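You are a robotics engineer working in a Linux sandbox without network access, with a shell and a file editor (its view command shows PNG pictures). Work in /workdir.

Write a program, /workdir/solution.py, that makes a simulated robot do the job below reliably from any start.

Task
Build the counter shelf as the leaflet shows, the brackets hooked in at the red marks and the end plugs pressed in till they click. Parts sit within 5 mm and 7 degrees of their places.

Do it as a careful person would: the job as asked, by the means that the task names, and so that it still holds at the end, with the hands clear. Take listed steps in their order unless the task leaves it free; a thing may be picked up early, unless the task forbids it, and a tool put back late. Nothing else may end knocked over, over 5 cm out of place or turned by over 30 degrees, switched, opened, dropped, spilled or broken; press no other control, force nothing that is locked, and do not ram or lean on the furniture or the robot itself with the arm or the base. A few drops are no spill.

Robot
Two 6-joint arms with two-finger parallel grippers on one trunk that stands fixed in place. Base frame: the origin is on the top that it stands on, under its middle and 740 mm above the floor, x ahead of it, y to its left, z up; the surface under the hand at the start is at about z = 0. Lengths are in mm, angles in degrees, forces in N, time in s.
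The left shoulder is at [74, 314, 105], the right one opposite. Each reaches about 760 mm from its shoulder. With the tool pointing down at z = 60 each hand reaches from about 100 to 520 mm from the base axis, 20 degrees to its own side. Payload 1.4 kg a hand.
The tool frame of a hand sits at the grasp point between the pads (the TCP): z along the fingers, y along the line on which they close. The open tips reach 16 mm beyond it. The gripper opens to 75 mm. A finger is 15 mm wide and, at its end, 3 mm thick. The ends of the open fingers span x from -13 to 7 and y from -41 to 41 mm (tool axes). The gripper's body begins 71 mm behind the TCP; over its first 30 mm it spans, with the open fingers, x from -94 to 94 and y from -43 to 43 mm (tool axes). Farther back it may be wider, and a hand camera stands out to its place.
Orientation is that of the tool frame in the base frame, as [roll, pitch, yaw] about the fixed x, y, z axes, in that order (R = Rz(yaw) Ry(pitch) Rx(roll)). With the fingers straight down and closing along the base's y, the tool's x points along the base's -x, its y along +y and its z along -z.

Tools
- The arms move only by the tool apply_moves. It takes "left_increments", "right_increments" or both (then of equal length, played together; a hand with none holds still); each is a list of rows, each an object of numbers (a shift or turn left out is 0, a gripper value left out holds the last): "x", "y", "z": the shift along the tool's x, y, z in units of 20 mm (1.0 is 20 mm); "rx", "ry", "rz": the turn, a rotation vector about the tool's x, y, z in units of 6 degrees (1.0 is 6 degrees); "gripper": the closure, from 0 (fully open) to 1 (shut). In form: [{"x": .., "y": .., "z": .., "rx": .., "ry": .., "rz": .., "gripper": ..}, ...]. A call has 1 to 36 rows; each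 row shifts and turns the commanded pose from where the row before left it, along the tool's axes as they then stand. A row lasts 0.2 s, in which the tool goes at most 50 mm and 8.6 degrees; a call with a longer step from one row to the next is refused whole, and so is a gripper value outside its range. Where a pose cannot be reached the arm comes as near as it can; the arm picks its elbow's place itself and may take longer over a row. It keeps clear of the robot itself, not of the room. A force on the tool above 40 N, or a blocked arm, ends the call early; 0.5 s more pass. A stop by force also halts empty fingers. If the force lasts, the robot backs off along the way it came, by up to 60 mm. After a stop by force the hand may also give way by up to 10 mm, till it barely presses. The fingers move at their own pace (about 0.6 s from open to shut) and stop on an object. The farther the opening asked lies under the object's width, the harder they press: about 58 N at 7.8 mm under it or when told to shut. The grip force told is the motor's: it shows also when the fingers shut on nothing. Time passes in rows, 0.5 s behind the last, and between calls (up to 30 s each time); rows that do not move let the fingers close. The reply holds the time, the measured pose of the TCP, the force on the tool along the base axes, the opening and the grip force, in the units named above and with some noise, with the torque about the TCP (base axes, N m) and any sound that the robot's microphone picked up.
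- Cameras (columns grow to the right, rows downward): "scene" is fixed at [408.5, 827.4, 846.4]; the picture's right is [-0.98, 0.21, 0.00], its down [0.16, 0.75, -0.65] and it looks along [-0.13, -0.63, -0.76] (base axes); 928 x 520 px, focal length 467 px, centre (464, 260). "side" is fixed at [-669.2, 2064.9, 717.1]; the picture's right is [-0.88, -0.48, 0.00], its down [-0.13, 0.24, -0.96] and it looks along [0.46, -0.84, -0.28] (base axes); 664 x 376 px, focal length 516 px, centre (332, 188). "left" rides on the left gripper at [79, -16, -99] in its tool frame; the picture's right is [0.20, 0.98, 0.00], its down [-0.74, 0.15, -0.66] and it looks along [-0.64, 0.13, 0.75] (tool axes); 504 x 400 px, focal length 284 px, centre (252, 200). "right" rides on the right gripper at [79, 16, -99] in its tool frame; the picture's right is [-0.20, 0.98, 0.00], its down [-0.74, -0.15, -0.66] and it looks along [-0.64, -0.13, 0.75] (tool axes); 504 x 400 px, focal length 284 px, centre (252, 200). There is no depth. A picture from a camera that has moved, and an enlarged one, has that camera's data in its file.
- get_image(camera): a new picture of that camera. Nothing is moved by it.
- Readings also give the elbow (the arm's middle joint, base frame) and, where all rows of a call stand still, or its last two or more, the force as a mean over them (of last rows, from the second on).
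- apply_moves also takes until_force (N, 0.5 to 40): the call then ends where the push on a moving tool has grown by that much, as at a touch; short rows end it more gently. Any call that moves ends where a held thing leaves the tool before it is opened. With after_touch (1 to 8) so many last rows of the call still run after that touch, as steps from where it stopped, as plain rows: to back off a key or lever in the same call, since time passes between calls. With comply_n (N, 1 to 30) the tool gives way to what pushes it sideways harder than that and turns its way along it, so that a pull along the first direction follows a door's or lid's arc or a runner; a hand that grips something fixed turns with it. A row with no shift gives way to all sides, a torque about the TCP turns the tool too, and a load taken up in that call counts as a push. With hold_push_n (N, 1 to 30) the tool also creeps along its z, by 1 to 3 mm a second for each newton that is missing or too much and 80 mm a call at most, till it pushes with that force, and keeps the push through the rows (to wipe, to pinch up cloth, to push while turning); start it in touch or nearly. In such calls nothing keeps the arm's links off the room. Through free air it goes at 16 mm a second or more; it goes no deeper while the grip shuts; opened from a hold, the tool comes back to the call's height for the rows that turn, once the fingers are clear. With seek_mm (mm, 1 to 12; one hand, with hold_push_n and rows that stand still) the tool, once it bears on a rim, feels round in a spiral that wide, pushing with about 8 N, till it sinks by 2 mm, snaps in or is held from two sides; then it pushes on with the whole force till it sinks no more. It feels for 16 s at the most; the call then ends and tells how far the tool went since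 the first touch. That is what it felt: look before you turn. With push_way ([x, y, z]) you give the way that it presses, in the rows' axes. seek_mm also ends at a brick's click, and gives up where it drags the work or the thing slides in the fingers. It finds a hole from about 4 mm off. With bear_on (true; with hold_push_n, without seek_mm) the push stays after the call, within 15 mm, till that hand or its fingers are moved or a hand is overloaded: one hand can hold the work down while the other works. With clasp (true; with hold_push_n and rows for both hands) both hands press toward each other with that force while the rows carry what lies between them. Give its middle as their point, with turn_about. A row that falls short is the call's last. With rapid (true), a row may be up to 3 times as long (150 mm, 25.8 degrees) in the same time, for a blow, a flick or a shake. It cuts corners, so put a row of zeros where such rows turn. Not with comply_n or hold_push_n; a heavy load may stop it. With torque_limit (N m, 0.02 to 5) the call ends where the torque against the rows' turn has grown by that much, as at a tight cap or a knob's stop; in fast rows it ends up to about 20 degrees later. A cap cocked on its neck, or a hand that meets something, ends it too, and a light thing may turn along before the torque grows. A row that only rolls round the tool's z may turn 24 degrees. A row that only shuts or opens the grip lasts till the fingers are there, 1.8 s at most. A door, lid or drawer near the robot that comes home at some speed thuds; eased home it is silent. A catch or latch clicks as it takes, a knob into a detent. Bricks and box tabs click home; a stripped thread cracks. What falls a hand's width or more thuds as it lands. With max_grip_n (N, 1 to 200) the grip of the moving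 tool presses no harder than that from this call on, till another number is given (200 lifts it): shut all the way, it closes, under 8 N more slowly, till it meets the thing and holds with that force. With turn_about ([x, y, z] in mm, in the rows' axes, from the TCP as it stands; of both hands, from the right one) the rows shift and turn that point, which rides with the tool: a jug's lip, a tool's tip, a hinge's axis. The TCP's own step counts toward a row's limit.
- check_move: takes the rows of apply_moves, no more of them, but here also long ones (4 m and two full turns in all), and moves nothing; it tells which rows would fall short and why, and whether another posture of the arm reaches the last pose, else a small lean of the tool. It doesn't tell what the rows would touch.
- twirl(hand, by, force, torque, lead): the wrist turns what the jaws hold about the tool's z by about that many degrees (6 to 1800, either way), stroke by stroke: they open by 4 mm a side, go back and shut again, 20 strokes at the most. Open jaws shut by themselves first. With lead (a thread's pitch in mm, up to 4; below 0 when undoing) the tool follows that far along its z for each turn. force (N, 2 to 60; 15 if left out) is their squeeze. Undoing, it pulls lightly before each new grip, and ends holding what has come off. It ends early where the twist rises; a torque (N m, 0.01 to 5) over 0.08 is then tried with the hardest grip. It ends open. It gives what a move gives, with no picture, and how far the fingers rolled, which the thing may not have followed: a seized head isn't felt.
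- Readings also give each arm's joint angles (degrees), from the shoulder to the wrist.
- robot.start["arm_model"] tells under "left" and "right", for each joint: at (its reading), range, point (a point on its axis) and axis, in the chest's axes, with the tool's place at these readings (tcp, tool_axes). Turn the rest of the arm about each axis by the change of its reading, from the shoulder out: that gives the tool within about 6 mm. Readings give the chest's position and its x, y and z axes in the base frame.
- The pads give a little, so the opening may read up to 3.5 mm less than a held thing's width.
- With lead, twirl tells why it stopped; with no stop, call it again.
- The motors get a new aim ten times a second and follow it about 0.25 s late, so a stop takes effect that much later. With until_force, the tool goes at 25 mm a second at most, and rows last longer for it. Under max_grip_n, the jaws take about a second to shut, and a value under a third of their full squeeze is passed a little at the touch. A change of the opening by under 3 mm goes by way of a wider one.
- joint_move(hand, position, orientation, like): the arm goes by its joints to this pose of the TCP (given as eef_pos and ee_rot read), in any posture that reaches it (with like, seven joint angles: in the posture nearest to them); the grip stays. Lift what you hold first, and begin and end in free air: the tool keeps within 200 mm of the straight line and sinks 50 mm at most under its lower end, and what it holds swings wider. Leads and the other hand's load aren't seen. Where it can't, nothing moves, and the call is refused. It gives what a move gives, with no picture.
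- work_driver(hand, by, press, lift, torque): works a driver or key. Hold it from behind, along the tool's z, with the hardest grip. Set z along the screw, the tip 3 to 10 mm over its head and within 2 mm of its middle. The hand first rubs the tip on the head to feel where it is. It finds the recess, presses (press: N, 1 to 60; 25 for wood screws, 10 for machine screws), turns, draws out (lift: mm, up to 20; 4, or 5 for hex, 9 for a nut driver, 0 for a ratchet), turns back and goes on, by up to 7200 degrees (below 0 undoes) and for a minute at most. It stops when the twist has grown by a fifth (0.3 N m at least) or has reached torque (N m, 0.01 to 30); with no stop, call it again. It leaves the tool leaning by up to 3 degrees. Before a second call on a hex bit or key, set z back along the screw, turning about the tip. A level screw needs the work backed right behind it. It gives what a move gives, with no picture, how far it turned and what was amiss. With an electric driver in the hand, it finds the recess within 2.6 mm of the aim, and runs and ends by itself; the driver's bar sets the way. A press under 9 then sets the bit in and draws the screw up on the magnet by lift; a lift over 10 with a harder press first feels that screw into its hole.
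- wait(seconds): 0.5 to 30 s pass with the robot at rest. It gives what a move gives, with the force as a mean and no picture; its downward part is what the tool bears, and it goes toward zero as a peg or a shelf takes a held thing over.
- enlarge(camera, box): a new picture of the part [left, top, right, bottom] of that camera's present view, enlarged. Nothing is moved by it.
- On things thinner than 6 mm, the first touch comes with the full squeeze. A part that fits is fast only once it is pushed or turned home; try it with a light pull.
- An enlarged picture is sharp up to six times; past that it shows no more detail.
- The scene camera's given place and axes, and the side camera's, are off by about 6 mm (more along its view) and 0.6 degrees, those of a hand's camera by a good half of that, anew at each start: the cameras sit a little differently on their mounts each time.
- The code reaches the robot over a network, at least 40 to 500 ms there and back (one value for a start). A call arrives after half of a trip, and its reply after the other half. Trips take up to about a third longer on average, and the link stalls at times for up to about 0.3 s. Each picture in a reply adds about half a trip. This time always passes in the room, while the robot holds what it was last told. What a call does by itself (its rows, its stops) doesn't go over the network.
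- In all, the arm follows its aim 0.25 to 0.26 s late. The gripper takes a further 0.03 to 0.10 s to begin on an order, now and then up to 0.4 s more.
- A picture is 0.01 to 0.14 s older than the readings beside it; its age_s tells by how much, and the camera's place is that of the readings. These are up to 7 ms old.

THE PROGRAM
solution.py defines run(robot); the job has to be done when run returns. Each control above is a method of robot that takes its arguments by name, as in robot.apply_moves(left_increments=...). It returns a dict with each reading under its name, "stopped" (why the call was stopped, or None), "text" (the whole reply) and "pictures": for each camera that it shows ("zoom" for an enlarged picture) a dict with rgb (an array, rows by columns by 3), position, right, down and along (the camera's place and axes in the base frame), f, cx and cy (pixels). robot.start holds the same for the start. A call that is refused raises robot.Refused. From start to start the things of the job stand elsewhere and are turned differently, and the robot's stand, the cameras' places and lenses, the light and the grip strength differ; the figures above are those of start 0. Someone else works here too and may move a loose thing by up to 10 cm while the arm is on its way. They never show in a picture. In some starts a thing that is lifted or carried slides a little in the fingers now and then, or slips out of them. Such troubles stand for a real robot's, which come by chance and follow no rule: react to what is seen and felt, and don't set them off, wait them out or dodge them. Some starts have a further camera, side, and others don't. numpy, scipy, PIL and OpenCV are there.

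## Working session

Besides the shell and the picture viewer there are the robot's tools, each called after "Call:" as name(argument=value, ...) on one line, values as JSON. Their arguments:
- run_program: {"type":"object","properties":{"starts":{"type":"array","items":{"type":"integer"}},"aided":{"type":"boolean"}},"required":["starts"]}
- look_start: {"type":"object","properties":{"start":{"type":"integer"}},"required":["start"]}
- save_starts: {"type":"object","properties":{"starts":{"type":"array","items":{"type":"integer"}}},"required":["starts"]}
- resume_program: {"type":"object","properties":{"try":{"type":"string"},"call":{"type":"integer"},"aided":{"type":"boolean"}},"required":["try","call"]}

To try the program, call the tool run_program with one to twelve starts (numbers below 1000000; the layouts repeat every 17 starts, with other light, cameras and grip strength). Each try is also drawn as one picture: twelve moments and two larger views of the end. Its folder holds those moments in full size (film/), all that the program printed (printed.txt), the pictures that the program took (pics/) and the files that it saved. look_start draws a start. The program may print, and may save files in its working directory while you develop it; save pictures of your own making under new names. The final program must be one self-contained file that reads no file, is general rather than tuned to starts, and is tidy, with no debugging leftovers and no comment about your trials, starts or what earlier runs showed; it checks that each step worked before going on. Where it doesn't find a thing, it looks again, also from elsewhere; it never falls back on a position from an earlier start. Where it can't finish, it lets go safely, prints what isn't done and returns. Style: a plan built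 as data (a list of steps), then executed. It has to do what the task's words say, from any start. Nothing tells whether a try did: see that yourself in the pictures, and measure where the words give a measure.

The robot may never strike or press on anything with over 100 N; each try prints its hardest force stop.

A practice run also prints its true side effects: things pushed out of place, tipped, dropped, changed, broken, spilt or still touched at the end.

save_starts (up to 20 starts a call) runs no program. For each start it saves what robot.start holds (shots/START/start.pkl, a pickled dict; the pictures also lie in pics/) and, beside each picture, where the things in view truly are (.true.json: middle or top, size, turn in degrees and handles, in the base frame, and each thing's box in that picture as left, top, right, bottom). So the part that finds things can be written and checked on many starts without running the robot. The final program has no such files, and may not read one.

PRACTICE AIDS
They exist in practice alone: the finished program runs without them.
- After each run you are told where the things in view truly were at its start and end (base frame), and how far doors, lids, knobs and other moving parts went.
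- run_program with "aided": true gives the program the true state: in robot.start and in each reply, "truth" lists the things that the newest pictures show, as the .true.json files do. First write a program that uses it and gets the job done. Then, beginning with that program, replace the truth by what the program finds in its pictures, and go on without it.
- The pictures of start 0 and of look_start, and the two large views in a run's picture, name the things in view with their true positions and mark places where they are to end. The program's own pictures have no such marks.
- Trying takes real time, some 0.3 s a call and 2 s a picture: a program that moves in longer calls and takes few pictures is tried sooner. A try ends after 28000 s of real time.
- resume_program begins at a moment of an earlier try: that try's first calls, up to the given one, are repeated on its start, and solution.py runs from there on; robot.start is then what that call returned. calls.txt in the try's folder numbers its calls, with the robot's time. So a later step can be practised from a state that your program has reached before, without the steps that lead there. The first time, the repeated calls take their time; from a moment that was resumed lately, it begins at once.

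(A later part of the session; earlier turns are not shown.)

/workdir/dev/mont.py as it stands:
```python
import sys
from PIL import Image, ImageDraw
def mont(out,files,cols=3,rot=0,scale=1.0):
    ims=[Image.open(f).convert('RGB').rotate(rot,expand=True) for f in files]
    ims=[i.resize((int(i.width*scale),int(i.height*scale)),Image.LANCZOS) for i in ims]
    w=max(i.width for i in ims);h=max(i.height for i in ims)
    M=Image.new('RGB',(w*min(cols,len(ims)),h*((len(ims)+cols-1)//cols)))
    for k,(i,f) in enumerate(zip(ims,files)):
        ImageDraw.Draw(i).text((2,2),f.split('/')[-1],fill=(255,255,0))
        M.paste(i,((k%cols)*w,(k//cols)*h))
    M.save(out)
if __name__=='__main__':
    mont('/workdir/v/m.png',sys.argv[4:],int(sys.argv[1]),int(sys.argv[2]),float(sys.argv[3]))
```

View /workdir/v/m.png

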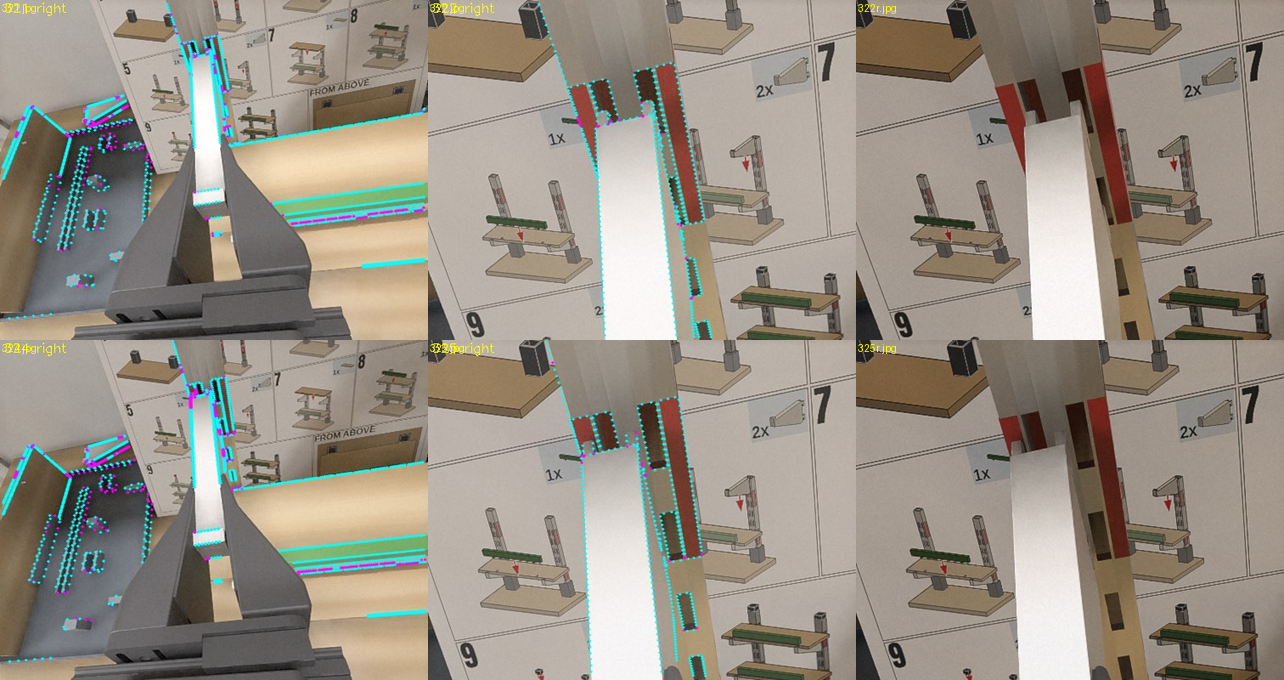

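```bash
cd /workdir; for r in 034_start150 034_start148 034_start137 034_start141 034_start151 034_start140 033_start120 033_start124 033_start119; do echo "## $r"; grep "=====\| stage \|final" runs/$r/log.txt | awk '/=====/{h=$0;n=0;next} /stage/{n++; split($0,a,"["); split(a[2],b," "); m=(b[1]>b[2]?b[1]:b[2]); sub("]","",b[3]); if(b[3]+0>m)m=b[3]; if(m+0>4){if(h){print h;h=""};print $0}}' | cut -c1-90; done; grep -n "def upright_shape" -A32 src/c_parts.py; sed -n 1,10p src/c_parts.py
```

```text
## 034_start150
  857 c516 ===== upper right bracket 0
  974 c592 stage 1 1 [2.8 6.9 2.4] [-3.1 0.2 -2.0]
 1012 c629 stage 1 1 [2.4 8.9 0.5] [-2.0 -1.8 0.4]
 1049 c664 stage 1 1 [3.2 7.5 1.8] [-0.9 0.0 -2.1]
 1079 c692 stage 1 1 [3.7 8.7 1.4] [-2.3 -0.5 -0.7]
 1092 c700 ===== upper right bracket 1
 1136 c732 stage 1 1 [3.6 8.4 1.2] [-0.9 0.4 -2.0]
 1172 c765 stage 1 1 [3.6 9.1 0.2] [-1.1 0.0 -0.7]
 1202 c793 stage 1 1 [3.2 8.9 0.3] [-1.3 0.4 -1.0]
 1238 c828 stage 1 1 [4.0 8.6 1.1] [-0.7 0.4 -2.6]
## 034_start148
  364 c217 ===== lower left bracket 0
  424 c262 stage 1 1 [0.2 10.3 8.6] [-3.4 -0.5 -1.5]
  461 c298 stage 1 1 [1.0 10.5 7.3] [-2.1 -0.1 -0.3]
  496 c330 stage 1 1 [3.3 10.1 5.8] [-4.0 -0.2 -0.5]
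  518 c355 stage 1 1 [3.4 10.3 8.7] [-4.9 0.1 -1.1]
  531 c363 ===== lower left bracket 1
  557 c388 stage 1 1 [1.1 10.1 8.0] [-5.7 -0.3 -1.4]
  929 c666 ===== upper left bracket 0
  989 c709 stage 1 1 [1.3 6.1 2.6] [-0.9 -0.9 -0.1]
## 034_start137
  624 c322 ===== lower right bracket 0
  682 c364 stage 1 1 [2.4 9.8 3.4] [-3.5 0.3 -0.3]
  710 c390 stage 1 1 [3.8 9.6 2.6] [-3.4 0.6 -1.6]
 1181 c675 ===== upper right bracket 0
 1299 c741 stage 1 1 [2.6 4.8 1.0] [-1.8 1.9 0.1]
## 034_start141
  703 c358 ===== lower right bracket 0
  768 c407 stage 1 1 [3.7 9.8 3.3] [-4.5 1.0 0.4]
  801 c438 stage 1 1 [2.8 9.5 2.7] [-3.3 0.2 -1.1]
## 034_start151
 1178 c521 ===== lower right bracket 1
 1235 c554 stage 1 1 [2.7 15.2 19.3] [-3.6 -0.3 0.0]
 1292 c587 stage 1 1 [1.3 8.8 3.4] [-0.2 1.2 -2.8]
## 034_start140
  205 c90 ===== left upright 0
  301 c153 stage 1 1 [2.7 8.1 13.0] [-0.9 -0.4 2.5]
  615 c380 ===== lower board 0
  738 c451 stage 1 1 [4.7 3.1 3.5] [-0.2 -0.1 -2.9]
  862 c541 ===== upper left bracket 0
  920 c582 stage 1 1 [2.6 8.1 5.2] [-3.0 0.1 -1.6]
 1552 c1016 ===== right plug 2
 1684 c1100 stage 1 1 [6.2 1.3 14.5] [0.9 0.2 6.6]
 1684 c1105 stage 1 2 [7.9 1.1 16.2] [0.9 0.2 6.6]
## 033_start120
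  314 c137 ===== left upright 0
  370 c185 stage 1 [0.5 0.5 5.9] [1.1 -0.7 -1.1]
  628 c393 ===== lower board 0
  778 c504 stage 2 [4.5 3.5 1.9] [-0.5 1.2 -1.5]
  808 c534 stage 2 [8.0 18.3 5.6] [-1.1 1.8 2.5]
 1009 c688 ===== upper left bracket 0
 1136 c770 stage 1 [3.4 6.4 6.2] [-1.1 1.1 -1.5]
 1162 c794 stage 1 [4.5 6.7 6.1] [-1.7 0.4 -1.2]
 1179 c812 stage 1 [4.3 6.9 0.7] [-1.3 -0.3 -1.3]
 1193 c826 stage 1 [4.6 6.7 1.7] [-1.1 0.3 -0.1]
 1198 c832 ===== upper left bracket 1
 1235 c863 stage 2 [0.1 0.6 4.4] [-0.6 0.6 3.2]
 1260 c887 stage 2 [0.5 0.9 4.8] [0.6 -1.0 2.1]
 1284 c909 stage 1 [3.7 7.0 1.6] [-1.0 -1.8 -1.3]
 1328 c945 stage 2 [0.8 0.9 4.9] [0.1 0.5 2.2]
 1816 c1333 ===== left plug 1
 1938 c1421 stage 1 [2.6 1.1 8.4] [-0.6 -1.1 5.3]
## 033_start124
  507 c291 ===== lower left bracket 0
  556 c334 stage 1 [2.4 10.3 8.8] [-3.8 -1.3 -0.1]
  618 c403 ===== lower right bracket 0
  666 c452 stage 1 [5.8 10.0 3.4] [-4.8 0.3 -1.9]
  946 c692 ===== upper left bracket 0
 1067 c778 stage 1 [3.7 6.0 2.0] [-1.8 0.6 0.4]
 1108 c817 stage 1 [2.2 5.6 2.8] [-1.7 -2.4 0.3]
 1134 c847 stage 1 [3.1 7.2 3.5] [-2.0 1.6 0.2]
 1164 c879 stage 1 [1.7 5.3 2.3] [-1.3 -0.8 -0.2]
 1459 c1114 ===== upper rail 1
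 1518 c1165 stage 1 [5.9 2.3 8.5] [1.0 1.0 1.7]
## 033_start119
  602 c385 ===== lower board 1
  639 c412 stage 1 [2.1 4.1 2.4] [-0.5 0.5 -1.3]
  967 c656 ===== upper board 0
 1068 c735 stage 1 [1.7 3.2 8.5] [-1.2 0.0 -3.2]
 1382 c999 ===== right plug 0
 1476 c1063 stage 1 [0.0 3.4 8.5] [-1.5 0.8 0.3]
 1517 c1109 stage 1 [0.4 2.3 8.3] [-1.5 3.0 -0.1]
 1540 c1141 stage 1 [0.1 1.7 16.1] [1.3 -0.8 3.5]
18:def upright_shape():
19-    """Its origin is the middle of its foot."""
20-    marks = [(patch(10.6, 7.6, (280, 280)), (0, 0, 1), None)]
21-    for s in (-1, 1):
22-        marks += [(patch((3.3 * s, 7.7 * s), (-10, -10), (z, z + 18)), (0, -1, 0), None) for z in range(62, 223, 32)]
23-        for z in (62, 190):
24-            marks += [(patch((8.1 * s, 13.1 * s), (-10, -10), (z, z + 50)), (0, -1, 0), RED),
25-                      (patch((13.1 * s, 13.1 * s), (-10, 4), (z, z + 50)), (s, 0, 0), RED)]
26-    return Shape([(layers((11.5, 8.5, 0), (13.1, 10, 3), (13.1, 10, 280)), GREY, 0)], marks)
27-
28-
29-def bracket_shape():
30-    """Its origin is the top of its heel."""
31-    pieces = [(prism((-6.8, 6.8), [(0, 0), (0, -48), (-12, -48), (-106, -14), (-106, 0)]), GREY, 0),
32-              (box(6.8, (-106, -100), (0, 6)), GREY, 0)]
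33-    hook = [(3.7, -2), (8, -2), (9.5, -3.5), (9.5, -12.4), (8, -13.9), (5.2, -13.9), (3.7, -12.4)]
34-    for z, x in itertools.product((0, -32), ((4.2, 6.8), (-6.8, -4.2))):
35-        pieces += [(box(x, (0, 3.7), (z - 8, z - 2)), GREY, 0), (prism(x, hook) + (0, 0, z), GREY, 0)]
36-    return Shape(pieces)
37-
38-
39-def board_shape():
40-    """Its origin is the middle of its underside."""
41-    pieces, marks = [(box(160, 48, (0, BOARD)), WOOD, 0.5)], []
42-    for s in (-1, 1):
43-        pieces.append((layers((4, (-28, 30), 0), (2, (-26, 28), -6)) + (106 * s, 0, 0), WOOD, 0))
44-        marks += [(ring(PEG_X * s, HOLE_Y, z, 4.2), (0, 0, z - 5), None) for z in (0, BOARD)]
45-    return Shape(pieces, marks)
46-
47-
48-def rail_shape():
49-    """Its origin is the middle of its underside."""
50-    pieces = [(box(120, 6, (0, 20)), GREEN, 1)]
# ---------------------------------------------------------------------------
# The kit. In the finished shelf x runs along it, y to its back and z up
# ---------------------------------------------------------------------------

SOCKET_X, SOCKET_Y, PLINTH_TOP = 120.0, 55.0, 17.5
PEG_X, HOLE_Y, BOARD = 85.0, -38.0, 9.2


def plinth_shape():
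    pieces, marks = [(box(170, 85, (0, PLINTH_TOP)), WOOD, 1)], []
```

```bash
cd /workdir; sed -n 244,356p src/g_xsurvey.py; awk '$1>=2058 && $1<=2180' runs/034_start142/log.txt | grep " try " | awk '{gsub(/[][]/,""); if (($5-270)^2+($6-51)^2<900) print}' | head; awk '$1>=2058 && $1<=2180' runs/034_start142/log.txt | grep " pic" | cut -c1-40 | tr '\n' ';'
```

```text
            own = collections.Counter(b.name for b in world.things if norm(b.origin - tray) <= norm(b.origin - trays).min())
            lacking = any(own[kind] < STOCK[kind].count / 2 for kind in kinds if not STOCK[kind].zone)
            value += around(tray - (15, 0, 0), 260, 200) * (1 if lacking and not self.lost else 0.08)
        for b in [b for b in self.lost if b.name in kinds]:
            value += around(b.middle, 110, 110) + 2 * around(b.middle if b.anchor is None else apply(b.anchor, b.centre), 110, 110)
        return value * (world.room.shape.depth(points) > 0 if world.find("leaflet") else 1)

    def worth(self):
        """What a look at each point of the table is worth now."""
        return self.likelihood(self.points, self.missing()) * (0.02 + np.exp(-1.5 * self.covered))

    def shoot(self, eye, spot=None, width=None):
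        world = self.world
        view = world.view(eye, spot, width)
        for body in [b for b in world.things if b.name not in FIXTURES and b.parent is None]:
            world.belief.loosen(body, (0.35, 0.15))
        world.digest(eye, view, wide=True)
        if eye is not world:
            view.camera = Body(eye.name, parent=eye.camera)
            world.belief.loosen(view.camera, (0.1, 0.02))
            world.belief.attach(view.camera, None)
        self.covered += view.sight(self.points, screens(world.scenery(eye)))
        self.shots.append(Shot(view, [b for b in world.scenery(eye) if b not in world.things]))
        alike = [shot for shot in self.shots if (shot.view.camera is world.camera) == (eye is world)]
        if len(alike) > (4 if eye is world else 11):
            self.discard(alike[0])

    def discard(self, shot):
        self.shots.remove(shot)
        if shot.view.camera is not self.world.camera:
            self.world.belief.forget(shot.view.camera)

    def look_from_afar(self):
        """Enlarges the part of the scene camera's view that is worth most."""
        world, points = self.world, self.points
        worth = self.worth() * (world.lens.sight(points, screens(world.scenery(world))) > 0)
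        spot = max(points[np.argsort(-worth)[:200:4]], key=lambda point: worth @ (norm(points - point) < 220))
        self.shoot(world, spot, 400)

    def send_camera(self, points, worth):
        """Brings the camera of a free hand to where it sees most of some points. Gives that arm, or None."""
        choices = [c for arm in self.world.arms if not arm.held for c in self.world.lookouts(arm, points, worth)]
        choices = sorted((c for c in choices if c[0] > 0), key=lambda c: -c[0])
        return next((arm for _, arm, q in choices if self.world.send_to(arm, [q])), None)

    def look_from_near(self):
        arm = self.send_camera(self.points, self.worth())
        if arm:
            self.shoot(arm)

    def check(self, middle):
        """Looks closely at a spot where a thing seems to lie."""
        world, points = self.world, middle + grid((-12, 12), (-12, 12), 12)
        self.checked.append(middle)
        arm = self.send_camera(points, np.ones(4))
        if arm:
            self.shoot(arm, middle, 250)
        if world.lens.sight(points, screens(world.scenery(world))).all():
            self.shoot(world, middle, 300)

    def verdict(self, body, shots):
        """How well the shots bear a thing out, with and without the edges of known things, and from how many places."""
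        results = []
        for fresh in (True, False):
            outlines = [Outline(shot.view, body, screens(self.world.things + shot.robot), fresh=fresh) for shot in shots]
            outlines = [o for o in outlines if o.weight.sum() > 2]
            for outline in outlines:
                outline.collect(5)
            outlines = sorted(outlines, key=lambda o: support([o]))[len(outlines) // 4:]
            results.append((support(outlines), len({tuple(o.view.camera.pose[:3, 3] // 30) for o in outlines if support([o]) > 0.45})))
        return min(results)

    def levels(self, points):
        """The height of the surface that bears a thing at each of some points."""
        heights = np.zeros(len(points))
        for body in sorted(self.world.things, key=lambda b: b.middle[2]):
            corners = apply(body.pose, body.shape.pieces[0][0])
            if np.ptp(corners[:, 2]) < 25 and body.shape.radius > 150 and body.name != "upright":
                top, planes = np.sort(corners[:, 2])[4:].mean(), solids([body])[0]
                inside = (planes[abs(planes[:, 2]) < 0.3] @ (np.c_[points[:, :2], points[:, :2] * 0] + (0, 0, top, 1)).T).max(0) < 0
                heights[inside & ((top < 25) | (RANDOM.random(len(points)) < 0.4))] = top
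        return heights

    def tinted(self, points, colour):
        """How far the shots agree that points have a colour."""
        tint = shown = 0
        for shot in self.shots:
            value, shows = shot.tint(points, colour)
            tint, shown = tint + value * shows, shown + shows
        return (tint + 0.1) / (shown + 0.5)

    def bareness(self, points):
        """How far some points have bare wood around them, from 0 to 1."""
        ground = grid(range(0, 700, 10), range(-800, 900, 10), 0)
        ground[:, 2] = self.levels(ground)
        wood = cv2.blur(self.tinted(ground, WOOD).reshape(70, -1), (9, 9))
        rows, columns = np.clip((points[:, :2] + (5, 805)) // 10, 0, (69, 169)).astype(int).T
        return np.clip((wood[rows, columns] - 0.18) / 0.25, 0, 1)

    def guesses(self, kind, spots=None):
        """Poses in which a thing may lie, anywhere or around some spots, drawn where the shots show its colour."""
        stock, shape, poses = STOCK[kind], SHAPES[kind], np.array(rests(kind))
        for shot in self.shots:
            shot.screen(self.world.things)
        count = (6 if kind != "plinth" else 12) * stock.tries
        if stock.zone:
            places, rest = RANDOM.uniform(*stock.zone, (count, 3)), np.zeros(count, int)
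            yaws, places[:, 2] = places[:, 2].copy(), 0
            spin = Rotation.from_euler("z", yaws[:, None], degrees=True)
            odds = np.prod([self.tinted(places + spin.apply(probe), GREY) ** 2 for probe in stock.probes], 0)
        else:
            odds = self.likelihood(self.points, [kind]) * np.where(self.covered > 0, 1, 0.4 * bool(self.lost))
            if spots is None:
 2058 c1521   pic608 scene 0.3s *lef0.8 ; 2058 c1522   pic609 left 0.0s  MISS lef; 2058 c1523   pic610 right 0.0s  MISS le; 2058 c1524   pic611 scene 0.2s upr0.8 b; 2064 c1527   pic612 right 0.5s rig0.7 b; 2064 c1528   pic613 scene 0.1s lef0.8 p; 2068 c1531   pic614 right 0.8s lef0.5 u; 2068 c1532   pic615 scene 0.1s lef0.8 p; 2078 c1535   pic616 right 0.8s boa0.9 r; 2078 c1536   pic617 scene 0.2s upr0.8 b; 2088 c1539   pic618 right 0.5s rig0.7 u; 2088 c1540   pic619 scene 0.1s lef0.8 u; 2096 c1543   pic620 right 0.5s rig0.7 u; 2096 c1544   pic621 scene 0.3s upr0.8 b; 2104 c1547   pic622 right 0.6s rig0.8 u; 2104 c1548   pic623 scene 0.1s lef0.8 u; 2124 c1553   pic624 left 0.7s boa1.0 ri; 2124 c1554   pic625 scene 0.3s upr0.8 b; 2141 c1557   pic626 right 0.8s boa0.8 r; 2141 c1558   pic627 scene 0.3s upr0.8 b; 2156 c1561   pic628 right 0.6s rig0.7 u; 2156 c1562   pic629 scene 0.3s upr0.8 b; 2176 c1565   pic630 right 0.6s rig0.7 u; 2179 c1568   pic631 right 0.9s upr0.4 b;
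```

```bash
cd /workdir/runs/034_start142/o; python3 /workdir/dev/mont.py 4 0 0.62 612r.jpg 614r.jpg 616r.jpg 618r.jpg 620r.jpg 622r.jpg 624r.jpg 626r.jpg 628r.jpg 630r.jpg 631r.jpg 607r.jpg; cd ..; awk '$1>=2043 && $1<=2058' log.txt | cut -c1-120 | head; grep "^151[0-9] " text.txt | tail -7 | cut -c1-420 | head -3
```

```text
 2043 c1510     mv r 16 lag [0.4 0.4 -0.6 0.2 -0.1 0.2] F [0.5 0.2 0.1]
 2043 c1510 lift [-2.6 -0.9 -1.0 -0.0 0.6 -0.1]
 2043 c1511 re-found plug 3 0.66 0.78
 2043 c1511   pic607 right 0.6s lef1.0 rig0.8 boa0.8 pli0.7 bra0.7 rai0.9 *plu0.7 *plu0.8
 2043 c1511 slid [0.0 -1.9 1.6 0.0 -0.0 0.1]
 2043 c1511 leg left [0.0 1.6 18.9] [0.0 -0.8 -0.6] [0.0 0.6 -0.8] 25.80 0.47 18.00 0.00
 2048 c1513 STOPPED apply_moves stopped in row 14 (right hand): the held thing left the tool; the commanded pose is now 
 2048 c1513     mv r 33 lag [-40.2 -45.3 -12.6 5.4 12.4 -21.7] F [0.2 -0.4 1.8]
 2048 c1513 FAILED <prog.Body object at 0x7f8ac154f4a0>
 2048 c1513    why Lost ['plug'] ['fit_part', 'fetch', 'take', 'put_down', 'approach', 'go', 'play', 'play', 'send', 'ca
1513 apply_moves clock: 2047.6 | left_eef_pos: [257.8, 421.5, 373.5] | left_ee_rot: [175.4, 65.0, -153.9] | left_ft_force: [0.2, 0.6, -0.6] | left_torque: [-0.01, 0.01, -0.02] | left_finger_gap: 28.8 | left_finger_force: 0.1 | left_joint angles: [-31.1, -34.7, 0.0, 88.7, 60.9, 90.1, -2.1] | left_elbow: [-51.9, 233.1, 322.0] | right_eef_pos: [273.1, -163.4, 350.6] | right_ee_rot: [-128.6, 34.2, -64.6] | right_ft_force
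1514 wait clock: 2048.8 | left_eef_pos: [257.8, 421.5, 373.5] | left_ee_rot: [175.4, 65.0, -153.9] | left_ft_force: [0.1, 0.1, -0.4] | left_mean force: [-0.05, -0.07, 0.06] | left_torque: [-0.02, -0.01, -0.02] | left_finger_gap: 28.8 | left_finger_force: 0.1 | left_joint angles: [-31.1, -34.7, 0.0, 88.7, 60.9, 90.1, -2.1] | left_elbow: [-51.9, 233.1, 322.0] | right_eef_pos: [273.1, -163.6, 349.5] | right_ee_rot: [-12
1515 apply_moves clock: 2049.7 | left_eef_pos: [257.8, 421.5, 373.5] | left_ee_rot: [175.4, 65.0, -153.9] | left_ft_force: [0.1, -0.4, 0.4] | left_mean force: [-0.03, 0.03, -0.15] | left_torque: [0.02, 0.03, 0.01] | left_finger_gap: 28.8 | left_finger_force: 0.0 | left_joint angles: [-31.1, -34.7, 0.0, 88.7, 60.9, 90.1, -2.1] | left_elbow: [-51.9, 233.1, 322.0] | right_eef_pos: [273.1, -163.7, 349.4] | right_ee_rot: 
```

View /workdir/v/m.png

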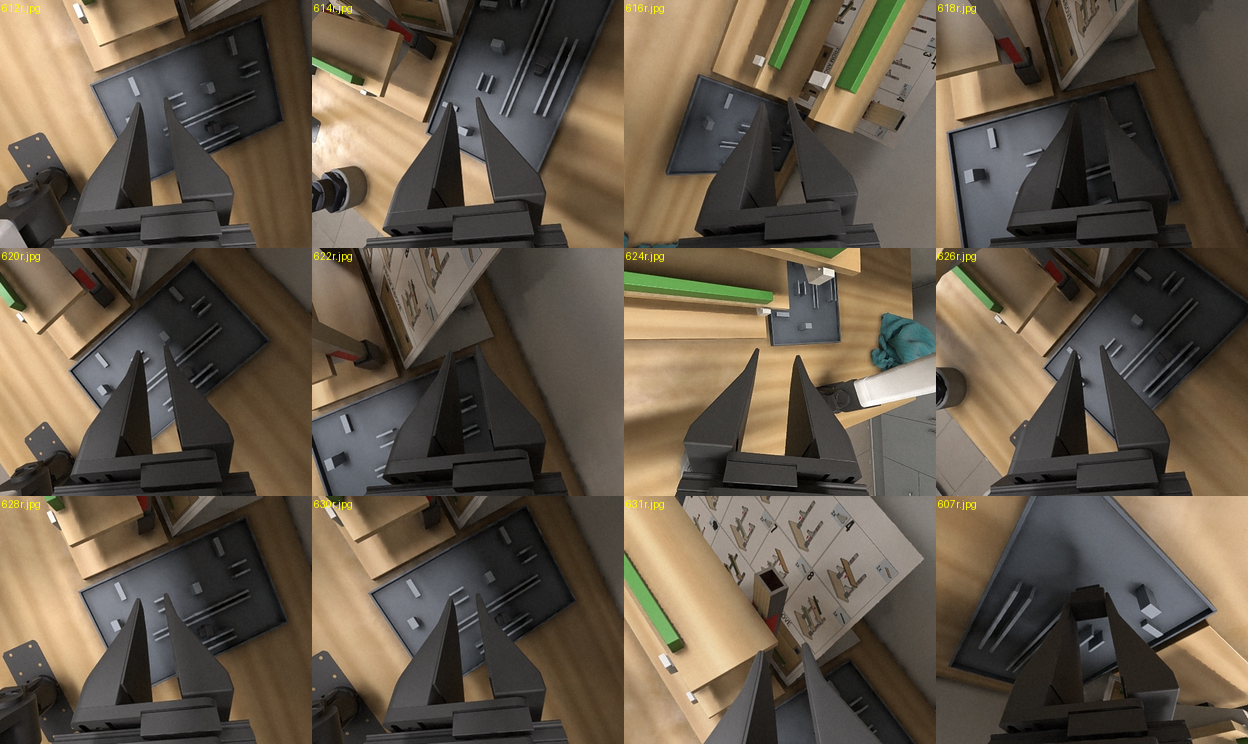

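```bash
cd /workdir && wc -l src/*.py && ls runs | tail -15 && cat dev/build.py
```

```text
   118 src/a_math.py
   109 src/b_shapes.py
   122 src/c_parts.py
   458 src/d_vision.py
   187 src/e_arm.py
   344 src/f_motion.py
   247 src/g_world.py
   580 src/g_xsurvey.py
   358 src/h_grasps.py
   365 src/i_skills.py
   158 src/j_plinth.py
   175 src/k_plan.py
  3221 total
033_start130
033_start132
033_start134
034_start137
034_start140
034_start141
034_start142
034_start143
034_start144
034_start145
034_start146
034_start148
034_start150
034_start151
034_start152
import glob
def text(): return ''.join(open(f).read().rstrip('\n')+'\n\n\n' for f in sorted(glob.glob('/workdir/src/[a-y]_*.py'))).rstrip('\n')+'\n'
if __name__=='__main__': open('/workdir/dev/prog.py','w').write(text())
```

```bash
cd /workdir && cat src/i_skills.py
```

```text
# ---------------------------------------------------------------------------
# Handling the parts
# ---------------------------------------------------------------------------

def note(*words):
    pass


def park(arm):
    if arm.sweep(arm.q, arm.rest) > 40:
        arm.go(arm.rest)


def approach(arm, T):
    """Moves coarsely to near a pose; the other arm makes way if it must."""
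    goal = arm.posture(arm.stand_off(T))
    if not arm.other.shut and arm.room(goal, solids(arm.other.bodies), load=arm.load(), enough=70)[0] < 65:
        park(arm.other)
        goal = arm.posture(arm.stand_off(T))
    try:
        arm.go(goal)
    except Failed:
        if arm.other.shut or arm.other.sweep(arm.other.q, arm.other.rest) < 40:
            raise
        park(arm.other)
        arm.go(goal)


def reach_for(leg, part):
    """Brings the open fingers round a part, by sight."""
    arm, world = leg.arm, leg.arm.world
    arm.set_gap(leg.grasp.width + leg.spare)
    approach(arm, part.pose @ leg.entry @ shift(z=-BACK))
    world.unsettle(part, 2)
    for attempt in range(3):
        if part not in world.look(arm, [part]):
            world.errors.append(part)
            raise Lost(part)
        miss = difference(part.pose @ leg.entry @ shift(z=8 - BACK), arm.hand.pose)
        note("pre", miss)
        if attempt and norm(miss[:3]) < min(5, 0.28 * leg.spare):
            break
        arm.hover(part.pose @ leg.entry @ shift(z=8 - BACK), pace=4)
    for attempt in range(3):
        miss = arm.hover(part.pose @ leg.entry)
        note("at", miss)
        if norm(miss[:3]) < 2.2 + 0.5 * attempt:
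            break


def rub(arm, T, way, push):
    """Sets the fingertips at a pose and draws them along a way, bearing on with a push."""
    note("low", arm.glide(T, push=push, pace=2, strength=2, fade=4), arm.force)
    try:
        arm.carrying = push + max(0.4 * norm(push), 0.6) * unit(way)
        note("rub", arm.glide(shift(*way) @ T, strength=1.5, fade=4), arm.force)
    finally:
        arm.carrying = np.zeros(3)


def drag(part, arm, tool, push, way, end):
    note("drag", arm.name, (part.pose @ tool)[:3, 2], part.middle, push, way)
    arm.pinch_air()
    approach(arm, part.pose @ tool @ shift(z=-BACK))
    arm.world.unsettle(part, 2)
    arm.world.look(arm, [part])
    arm.hover(part.pose @ tool @ shift(z=-12))
    rub(arm, part.pose @ tool, way, push)
    part.pose = end
    part.anchor = part.anchor if part.anchor is None else shift(*way / 2) @ part.anchor
    arm.glide(arm.hand.pose @ shift(z=-BACK), pace=4, strength=2, fade=4)


def shut_on(leg, part):
    arm, grasp = leg.arm, leg.grasp
    if grasp.gape:
        rub(arm, shift(z=-3) @ part.pose @ leg.entry, 22 * (part.pose @ grasp.pose)[:3, 2], np.array([0, 0, -1.5]))
    elif grasp.rough:
        arm.set_gap(grasp.width + 9)
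        note("low", arm.glide(part.pose @ leg.entry @ shift(z=6), push=(0, 0, -1.5), strength=2, fade=6), arm.force)
    arm.set_gap(0)
    note("gap", arm.gap, grasp.width)
    if not -4 - 4 * grasp.rough < arm.gap - grasp.width < 2.5 + 8 * grasp.rough:
        arm.set_gap(grasp.width + leg.spare)
        let_go(arm)
        arm.world.errors.append(part)
        raise Lost(part)


def grip(leg, part):
    """Takes hold of a part. It then lies flat between the pads, about where it was."""
    arm, grasp, belief = leg.arm, leg.grasp, leg.arm.world.belief
    shut_on(leg, part)
    off = np.eye(4) if grasp.gape else inv(part.pose @ leg.entry) @ arm.hand.pose
    belief.attach(part, arm.hand)
    part.local = inv(grasp.pose @ shift(off[0, 3], 0, off[2, 3]) @ turn(y=rotvec(off)[1]))
    spread = np.array((1.5, 0.2, 1.5, 0.3, 1.5, 0.3)) * (1 + norm(rotvec(inv(leg.entry) @ grasp.pose)) / 15)
    belief.loosen(part, (3, 0.3, 4, 2, 4, 1) if grasp.gape else (3, 2, 3, 9, 5, 8) if grasp.rough else spread, arm.hand.pose, keep=0)
    arm.held, arm.rough = part, bool(grasp.rough)


def let_go(arm):
    arm.held = None
    if arm.shut:
        arm.set_gap(arm.gap + SPARE)
    for back in (BACK, BACK - 7, BACK - 14):
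        with contextlib.suppress(Barred):
            note("back", back, arm.glide(arm.hand.pose @ shift(z=-back), pace=4, strength=2, fade=4))
            break


def check_hold(arm):
    """Sees how the part lies in the fingers now."""
    part, world = arm.held, arm.world
    world.unsettle(part, 3)
    before = part.local
    view = world.view(arm)
    world.digest(arm, view, [part])
    note("slid", difference(inv(before), inv(part.local)))
    if part.name in FLIPS and part.strayed:
        T, lead = turned_over(part, FLIPS[part.name], [(view, screens([b for b in world.scenery(arm) if b is not part]))])
        if lead > 2:
            part.pose = part.pose @ T
            world.belief.loosen(part, (1, 0.5), keep=0)


def pick(leg, part):
    arm = leg.arm
    reach_for(leg, part)
    grip(leg, part)
    note("lift", arm.glide(shift(z=LIFT) @ arm.hand.pose, pace=4, strength=2.2, fade=4))
    check_hold(arm)


def put_down(arm, T):
    part, belief = arm.held, arm.world.belief
    approach(arm, shift(z=15) @ T @ inv(part.local))
    check_hold(arm)
    arm.hover(shift(z=10) @ T @ inv(part.local))
    note("down", arm.glide(shift(z=-2) @ T @ inv(part.local), push=(0, 0, -1), pace=2))
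    belief.attach(part, None)
    part.pose = shift(*part.pose[:2, 3] - T[:2, 3]) @ T
    belief.loosen(part, (3, 3, 0.5, 0.5, 0.5, 3), upright_axes(part), keep=0)
    part.anchor = part.pose
    let_go(arm)
    arm.world.look(arm, [part])


def set_aside(arm):
    """Lays the part in a hand on a free spot of the table, as flat as the hand allows."""
    part, world, count = arm.held, arm.world, 4000
    lying = np.array(rests(part.name))[RANDOM.integers(part.name != "plug" and part.name != "board", len(rests(part.name)), count)]
    askew = RANDOM.standard_normal((count, 2)) * RANDOM.choice((0, 10, 40), (count, 1))
    x, y, yaw = RANDOM.uniform((130, -560, 0), (480, 660, 360), (count, 3)).T
    places = spun(spun(lying, np.column_stack([x, y, 0 * x, askew, 0 * x]), part.centre), np.outer(yaw, np.eye(6)[5]), part.centre)
    heights = RANDOM.choice((0, 0, 8, 20), count)
    places[:, 2, 3] = heights - (places[:, 2, :3] @ part.shape.corners.T).min(1)
    room = clearance(shell(part.shape), places, solids([world.room] + [b for b in world.things if b is not part]), 40.0)
    holds = Grasp(places @ inv(part.local), np.full(count, arm.gap))
    easy = ease(arm, holds, lift_stations(np.eye(4)), world.blockers(arm, arm.other.bodies)) * (room > 15)
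    easy *= world.beyond(moved(places, part.shape.corners[:, [0, 1, 2, 2]])).max(1) < 0
    if not easy.any():
        raise Failed(f"no room to put the {part.name} down")
    put_down(arm, places[np.where(easy > 0, 0.3 * easy + room / 80 - norm(askew) / 20 - heights / 10 - stretch(arm, holds.pose), -99).argmax()])


def hand_over(leg, part):
    taker, giver = leg.arm, leg.arm.other
    approach(giver, leg.at @ inv(part.local))
    check_hold(giver)
    note("offer", giver.hover(leg.at @ inv(part.local), pace=5, fade=6))
    reach_for(leg, part)
    giver.held = None    # the taker's fingers may well pull it free
    try:
        grip(leg, part)
    except (Failed, Lost):
        giver.held = part
        raise
    taker.world.play({arm: arm.aim(arm.q)[None] for arm in (taker, giver)}, rapid=True)
    let_go(giver)
    check_hold(taker)
    park(giver)


def take(leg, part):
    """Does one leg of a journey. Gives whether the part then lies in the hand as planned."""
    note("leg", leg.arm.name, leg.grasp.pose[:3, 3], leg.grasp.pose[:3, 2], leg.grasp.pose[:3, 0], leg.grasp.width, leg.grasp.firmness, leg.spare, norm(rotvec(inv(leg.entry) @ leg.grasp.pose)))
    if leg.rests:
        put_down(leg.arm.world.holder(part), leg.at)
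    if leg.at is not None and not leg.rests:
        hand_over(leg, part)
    elif not leg.arm.held:
        pick(leg, part)
    off = difference(inv(part.local), leg.grasp.pose)
    return norm(off[:3]) < 5 and norm(off[3:]) < 4


def site(step, supports):
    """Where a step's part belongs, from the parts that bear it."""
    T = supports[0].pose
    if len(supports) == 2:
        U = supports[1].pose
        up = T[:3, 2] + U[:3, 2]
        along = unit(U[:3, 3] - T[:3, 3])
        T = frame((T[:3, 3] + U[:3, 3]) / 2, up - (up @ along) * along, np.cross(up, along))
    return T @ shift(*step.offset)


def bearer(supports):
    """The part that a fitted one goes along with."""
    return supports[0].chain()[0 if len(supports) == 1 else -1]


def is_seated(part, place):
    spec = PARTS[part.name]
    points = np.vstack([spec.keys, part.centre])
    return any(abs(apply(inv(place @ turn(z=angle)) @ part.pose, points) - points).max() < 4.8 for angle in spec.turns)


class Fitting:
    """Puts the part in a hand into its place, watched by all cameras that see it."""

    def __init__(self, arm, step, supports, place):
        self.arm, self.world, self.part, self.step, self.supports = arm, arm.world, arm.held, step, supports
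        self.spec, self.turn = PARTS[step.kind], turn(z=180 * ((inv(site(step, supports)) @ place)[0, 0] < 0))
        self.eyes = [arm, arm.world]

    def goal(self, stage):
        """The part's pose at a stage of the way, or in its place (None)."""
        return site(self.step, self.supports) @ self.turn @ shift(*() if stage is None else self.spec.way[stage][0])

    def tool(self, stage):
        return self.goal(stage) @ inv(self.part.local)

    def miss(self, stage):
        """How far the key points are from a stage of the way, along the part's axes."""
        return abs(apply(inv(self.goal(stage)) @ self.part.pose, self.spec.keys) - self.spec.keys).max(0)

    def spots(self):
        return apply(self.goal(None), self.step.spots)

    def look(self):
        bodies = [self.part, *self.supports]
        return [b for eye in self.eyes for b in self.world.look(eye, bodies, self.spots())]

    def doubt(self):
        """How unsure the key points are, each against the nearest part that is to bear it."""
        keys = self.spec.keys
        nearest = np.argmin([norm(apply(self.part.pose, keys) - b.middle) for b in self.supports], 0)
        return np.max([self.world.belief.spreads(self.part, self.supports[k], keys[nearest == k]) for k in set(nearest)], 0)

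    def call_watcher(self):
        """Brings the other hand's camera to where it sees most."""
        arm, watcher, world = self.arm, self.arm.other, self.world
        ghosts = [b for k in range(len(self.spec.way)) for b in arm.ghost(arm.posture(self.tool(k)))] if arm.held else []
        ghosts += arm.ghost(arm.posture(self.tool(None) @ shift(z=-BACK)), 75) if arm.held else []
        if world.send_to(watcher, world.vantages(watcher, self.spots(), [self.part, *self.supports], ghosts)):
            self.eyes = [watcher, arm, world]
        note("watcher", watcher in self.eyes)

    def line_up(self, offset):
        for attempt in range(7):
            self.arm.hover(self.goal(0) @ shift(*offset) @ inv(self.part.local), fade=10 if attempt < 3 else 16)
            if attempt < 2 or attempt % 2:
                self.look()
            miss = abs(apply(inv(self.goal(0) @ shift(*offset)) @ self.part.pose, self.spec.keys) - self.spec.keys).max(0)
            note("miss", miss, "doubt", self.doubt())
            if (miss < np.array(self.spec.slack) * (1 + 0.1 * attempt)).all():
                return

    def back_out(self, stage):
        for back in range(stage - 1, -1, -1):
            self.arm.glide(self.tool(back), pace=2, strength=2.3, fade=5)

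    def caught(self):
        return self.miss(None).max() < self.spec.caught

    def advance(self, stage, effort):
        """Moves on to a stage, and gives whether the part got there."""
        _, push, near = self.spec.way[stage]
        with contextlib.suppress(Failed):
            self.arm.glide(self.tool(stage), push=self.goal(None)[:3, :3] @ np.multiply(push, (1, 1, effort)), pace=2, strength=2.3, fade=7)
        self.world.unsettle(self.part, 1)
        self.look()
        note("stage", stage, effort, self.miss(stage), self.arm.force)
        return self.miss(stage).max() < near or self.world.clicked or self.caught()

    def push_in(self):
        """Follows the way. Where it is held up, it comes back out and gives False."""
        last = len(self.spec.way) - 1
        for stage in range(last if self.caught() else 1, last + 1):
            if not (self.advance(stage, 1) or (stage == last and self.advance(stage, 2))):
                self.back_out(stage)
                return False
        return True

    def release(self):
        """Lets go, and gives whether the part then sits in its place."""
        world, part = self.world, self.part
        world.belief.attach(part, bearer(self.supports))
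        held = part.local
        let_go(self.arm)
        for again in (False, True):
            if again:
                self.call_watcher()
            part.local = held
            away = difference(part.pose, self.goal(None), part.centre)[:3]
            part.pose = blend(part.pose, self.goal(None), 0.5)
            world.belief.loosen(part, (1 + again, (1 + again) * 60 / (40 + part.shape.radius)), keep=0)
            world.belief.loosen(part, (0, 0, 0.4 * norm(away), 0, 0, 0))
            seen = self.look()
            note("final", self.miss(None), difference(part.pose, self.goal(None)), part in seen)
            if part in seen and is_seated(part, self.goal(None)):
                return True
        world.belief.attach(part, None)
        if part not in seen:
            raise Lost(part)
        return False

    def press(self):
        """Presses on the part's top with shut fingers, ever harder till it has clicked."""
        arm, world, up = self.arm, self.world, self.goal(None)[:3, 2]
        arm.pinch_air()
        tip = min(grid((-6, 6), 0, 15), key=lambda point: arm.hand.pose[:3, :3] @ point @ up)
        T = shift(*apply(self.part.pose, (0, 0, 14)) - apply(arm.hand.pose, tip)) @ arm.hand.pose
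        arm.hover(shift(*9 * up) @ T)
        arm.glide(shift(*-2 * up) @ T, push=-2 * up, pace=2, strength=2, fade=4)
        q, sideways = arm.q, np.zeros(3)
        for force in (6, 10, 14, 18, 22, 26):
            if force < 15 or not world.clicked:
                world.play({arm: np.linspace(joints(arm.command), arm.aim(q, -force * up - sideways) + arm.bias, 5)[1:]}, rapid=True)
                sideways += 0.5 * ((arm.force @ up) * up - arm.force)
                note("press", force, arm.force, world.clicked)
        world.play({arm: np.linspace(joints(arm.command), arm.aim(q), 8)[1:]}, rapid=True)
        arm.glide(shift(*9 * up) @ T @ shift(z=-20), pace=4, strength=2, fade=4)
        return world.clicked

    def prepare(self, attempt):
        """Lines the part up before its place, with more care at each attempt."""
        for body in [self.part, self.supports[0].chain()[-1]] if attempt else self.supports:
            self.world.unsettle(body, 0.7 + min(attempt, 2))
        self.look()
        note("first", self.miss(0), "doubt", self.doubt())
        if attempt or (self.doubt() > 0.4 * np.array(self.spec.slack)).any():
            self.call_watcher()
            self.look()
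        self.line_up(RANDOM.standard_normal(3) * np.minimum(self.spec.slack, 1.5) * 0.25 * max(0, attempt - 1))

    def run(self):
        arm, part = self.arm, self.part
        self.world.clicked = False
        approach(arm, self.tool(0))
        check_hold(arm)
        for attempt in range(4):
            if not self.caught():
                self.prepare(attempt)
            if self.push_in():
                again = Leg(arm, Grasp(inv(part.local), arm.gap + 0.5), inv(part.local))
                if self.release():
                    return
                reach_for(again, part)
                grip(again, part)
                if not self.caught():
                    self.back_out(len(self.spec.way))
        raise Failed(f"the {self.step.name} doesn't go in")
```

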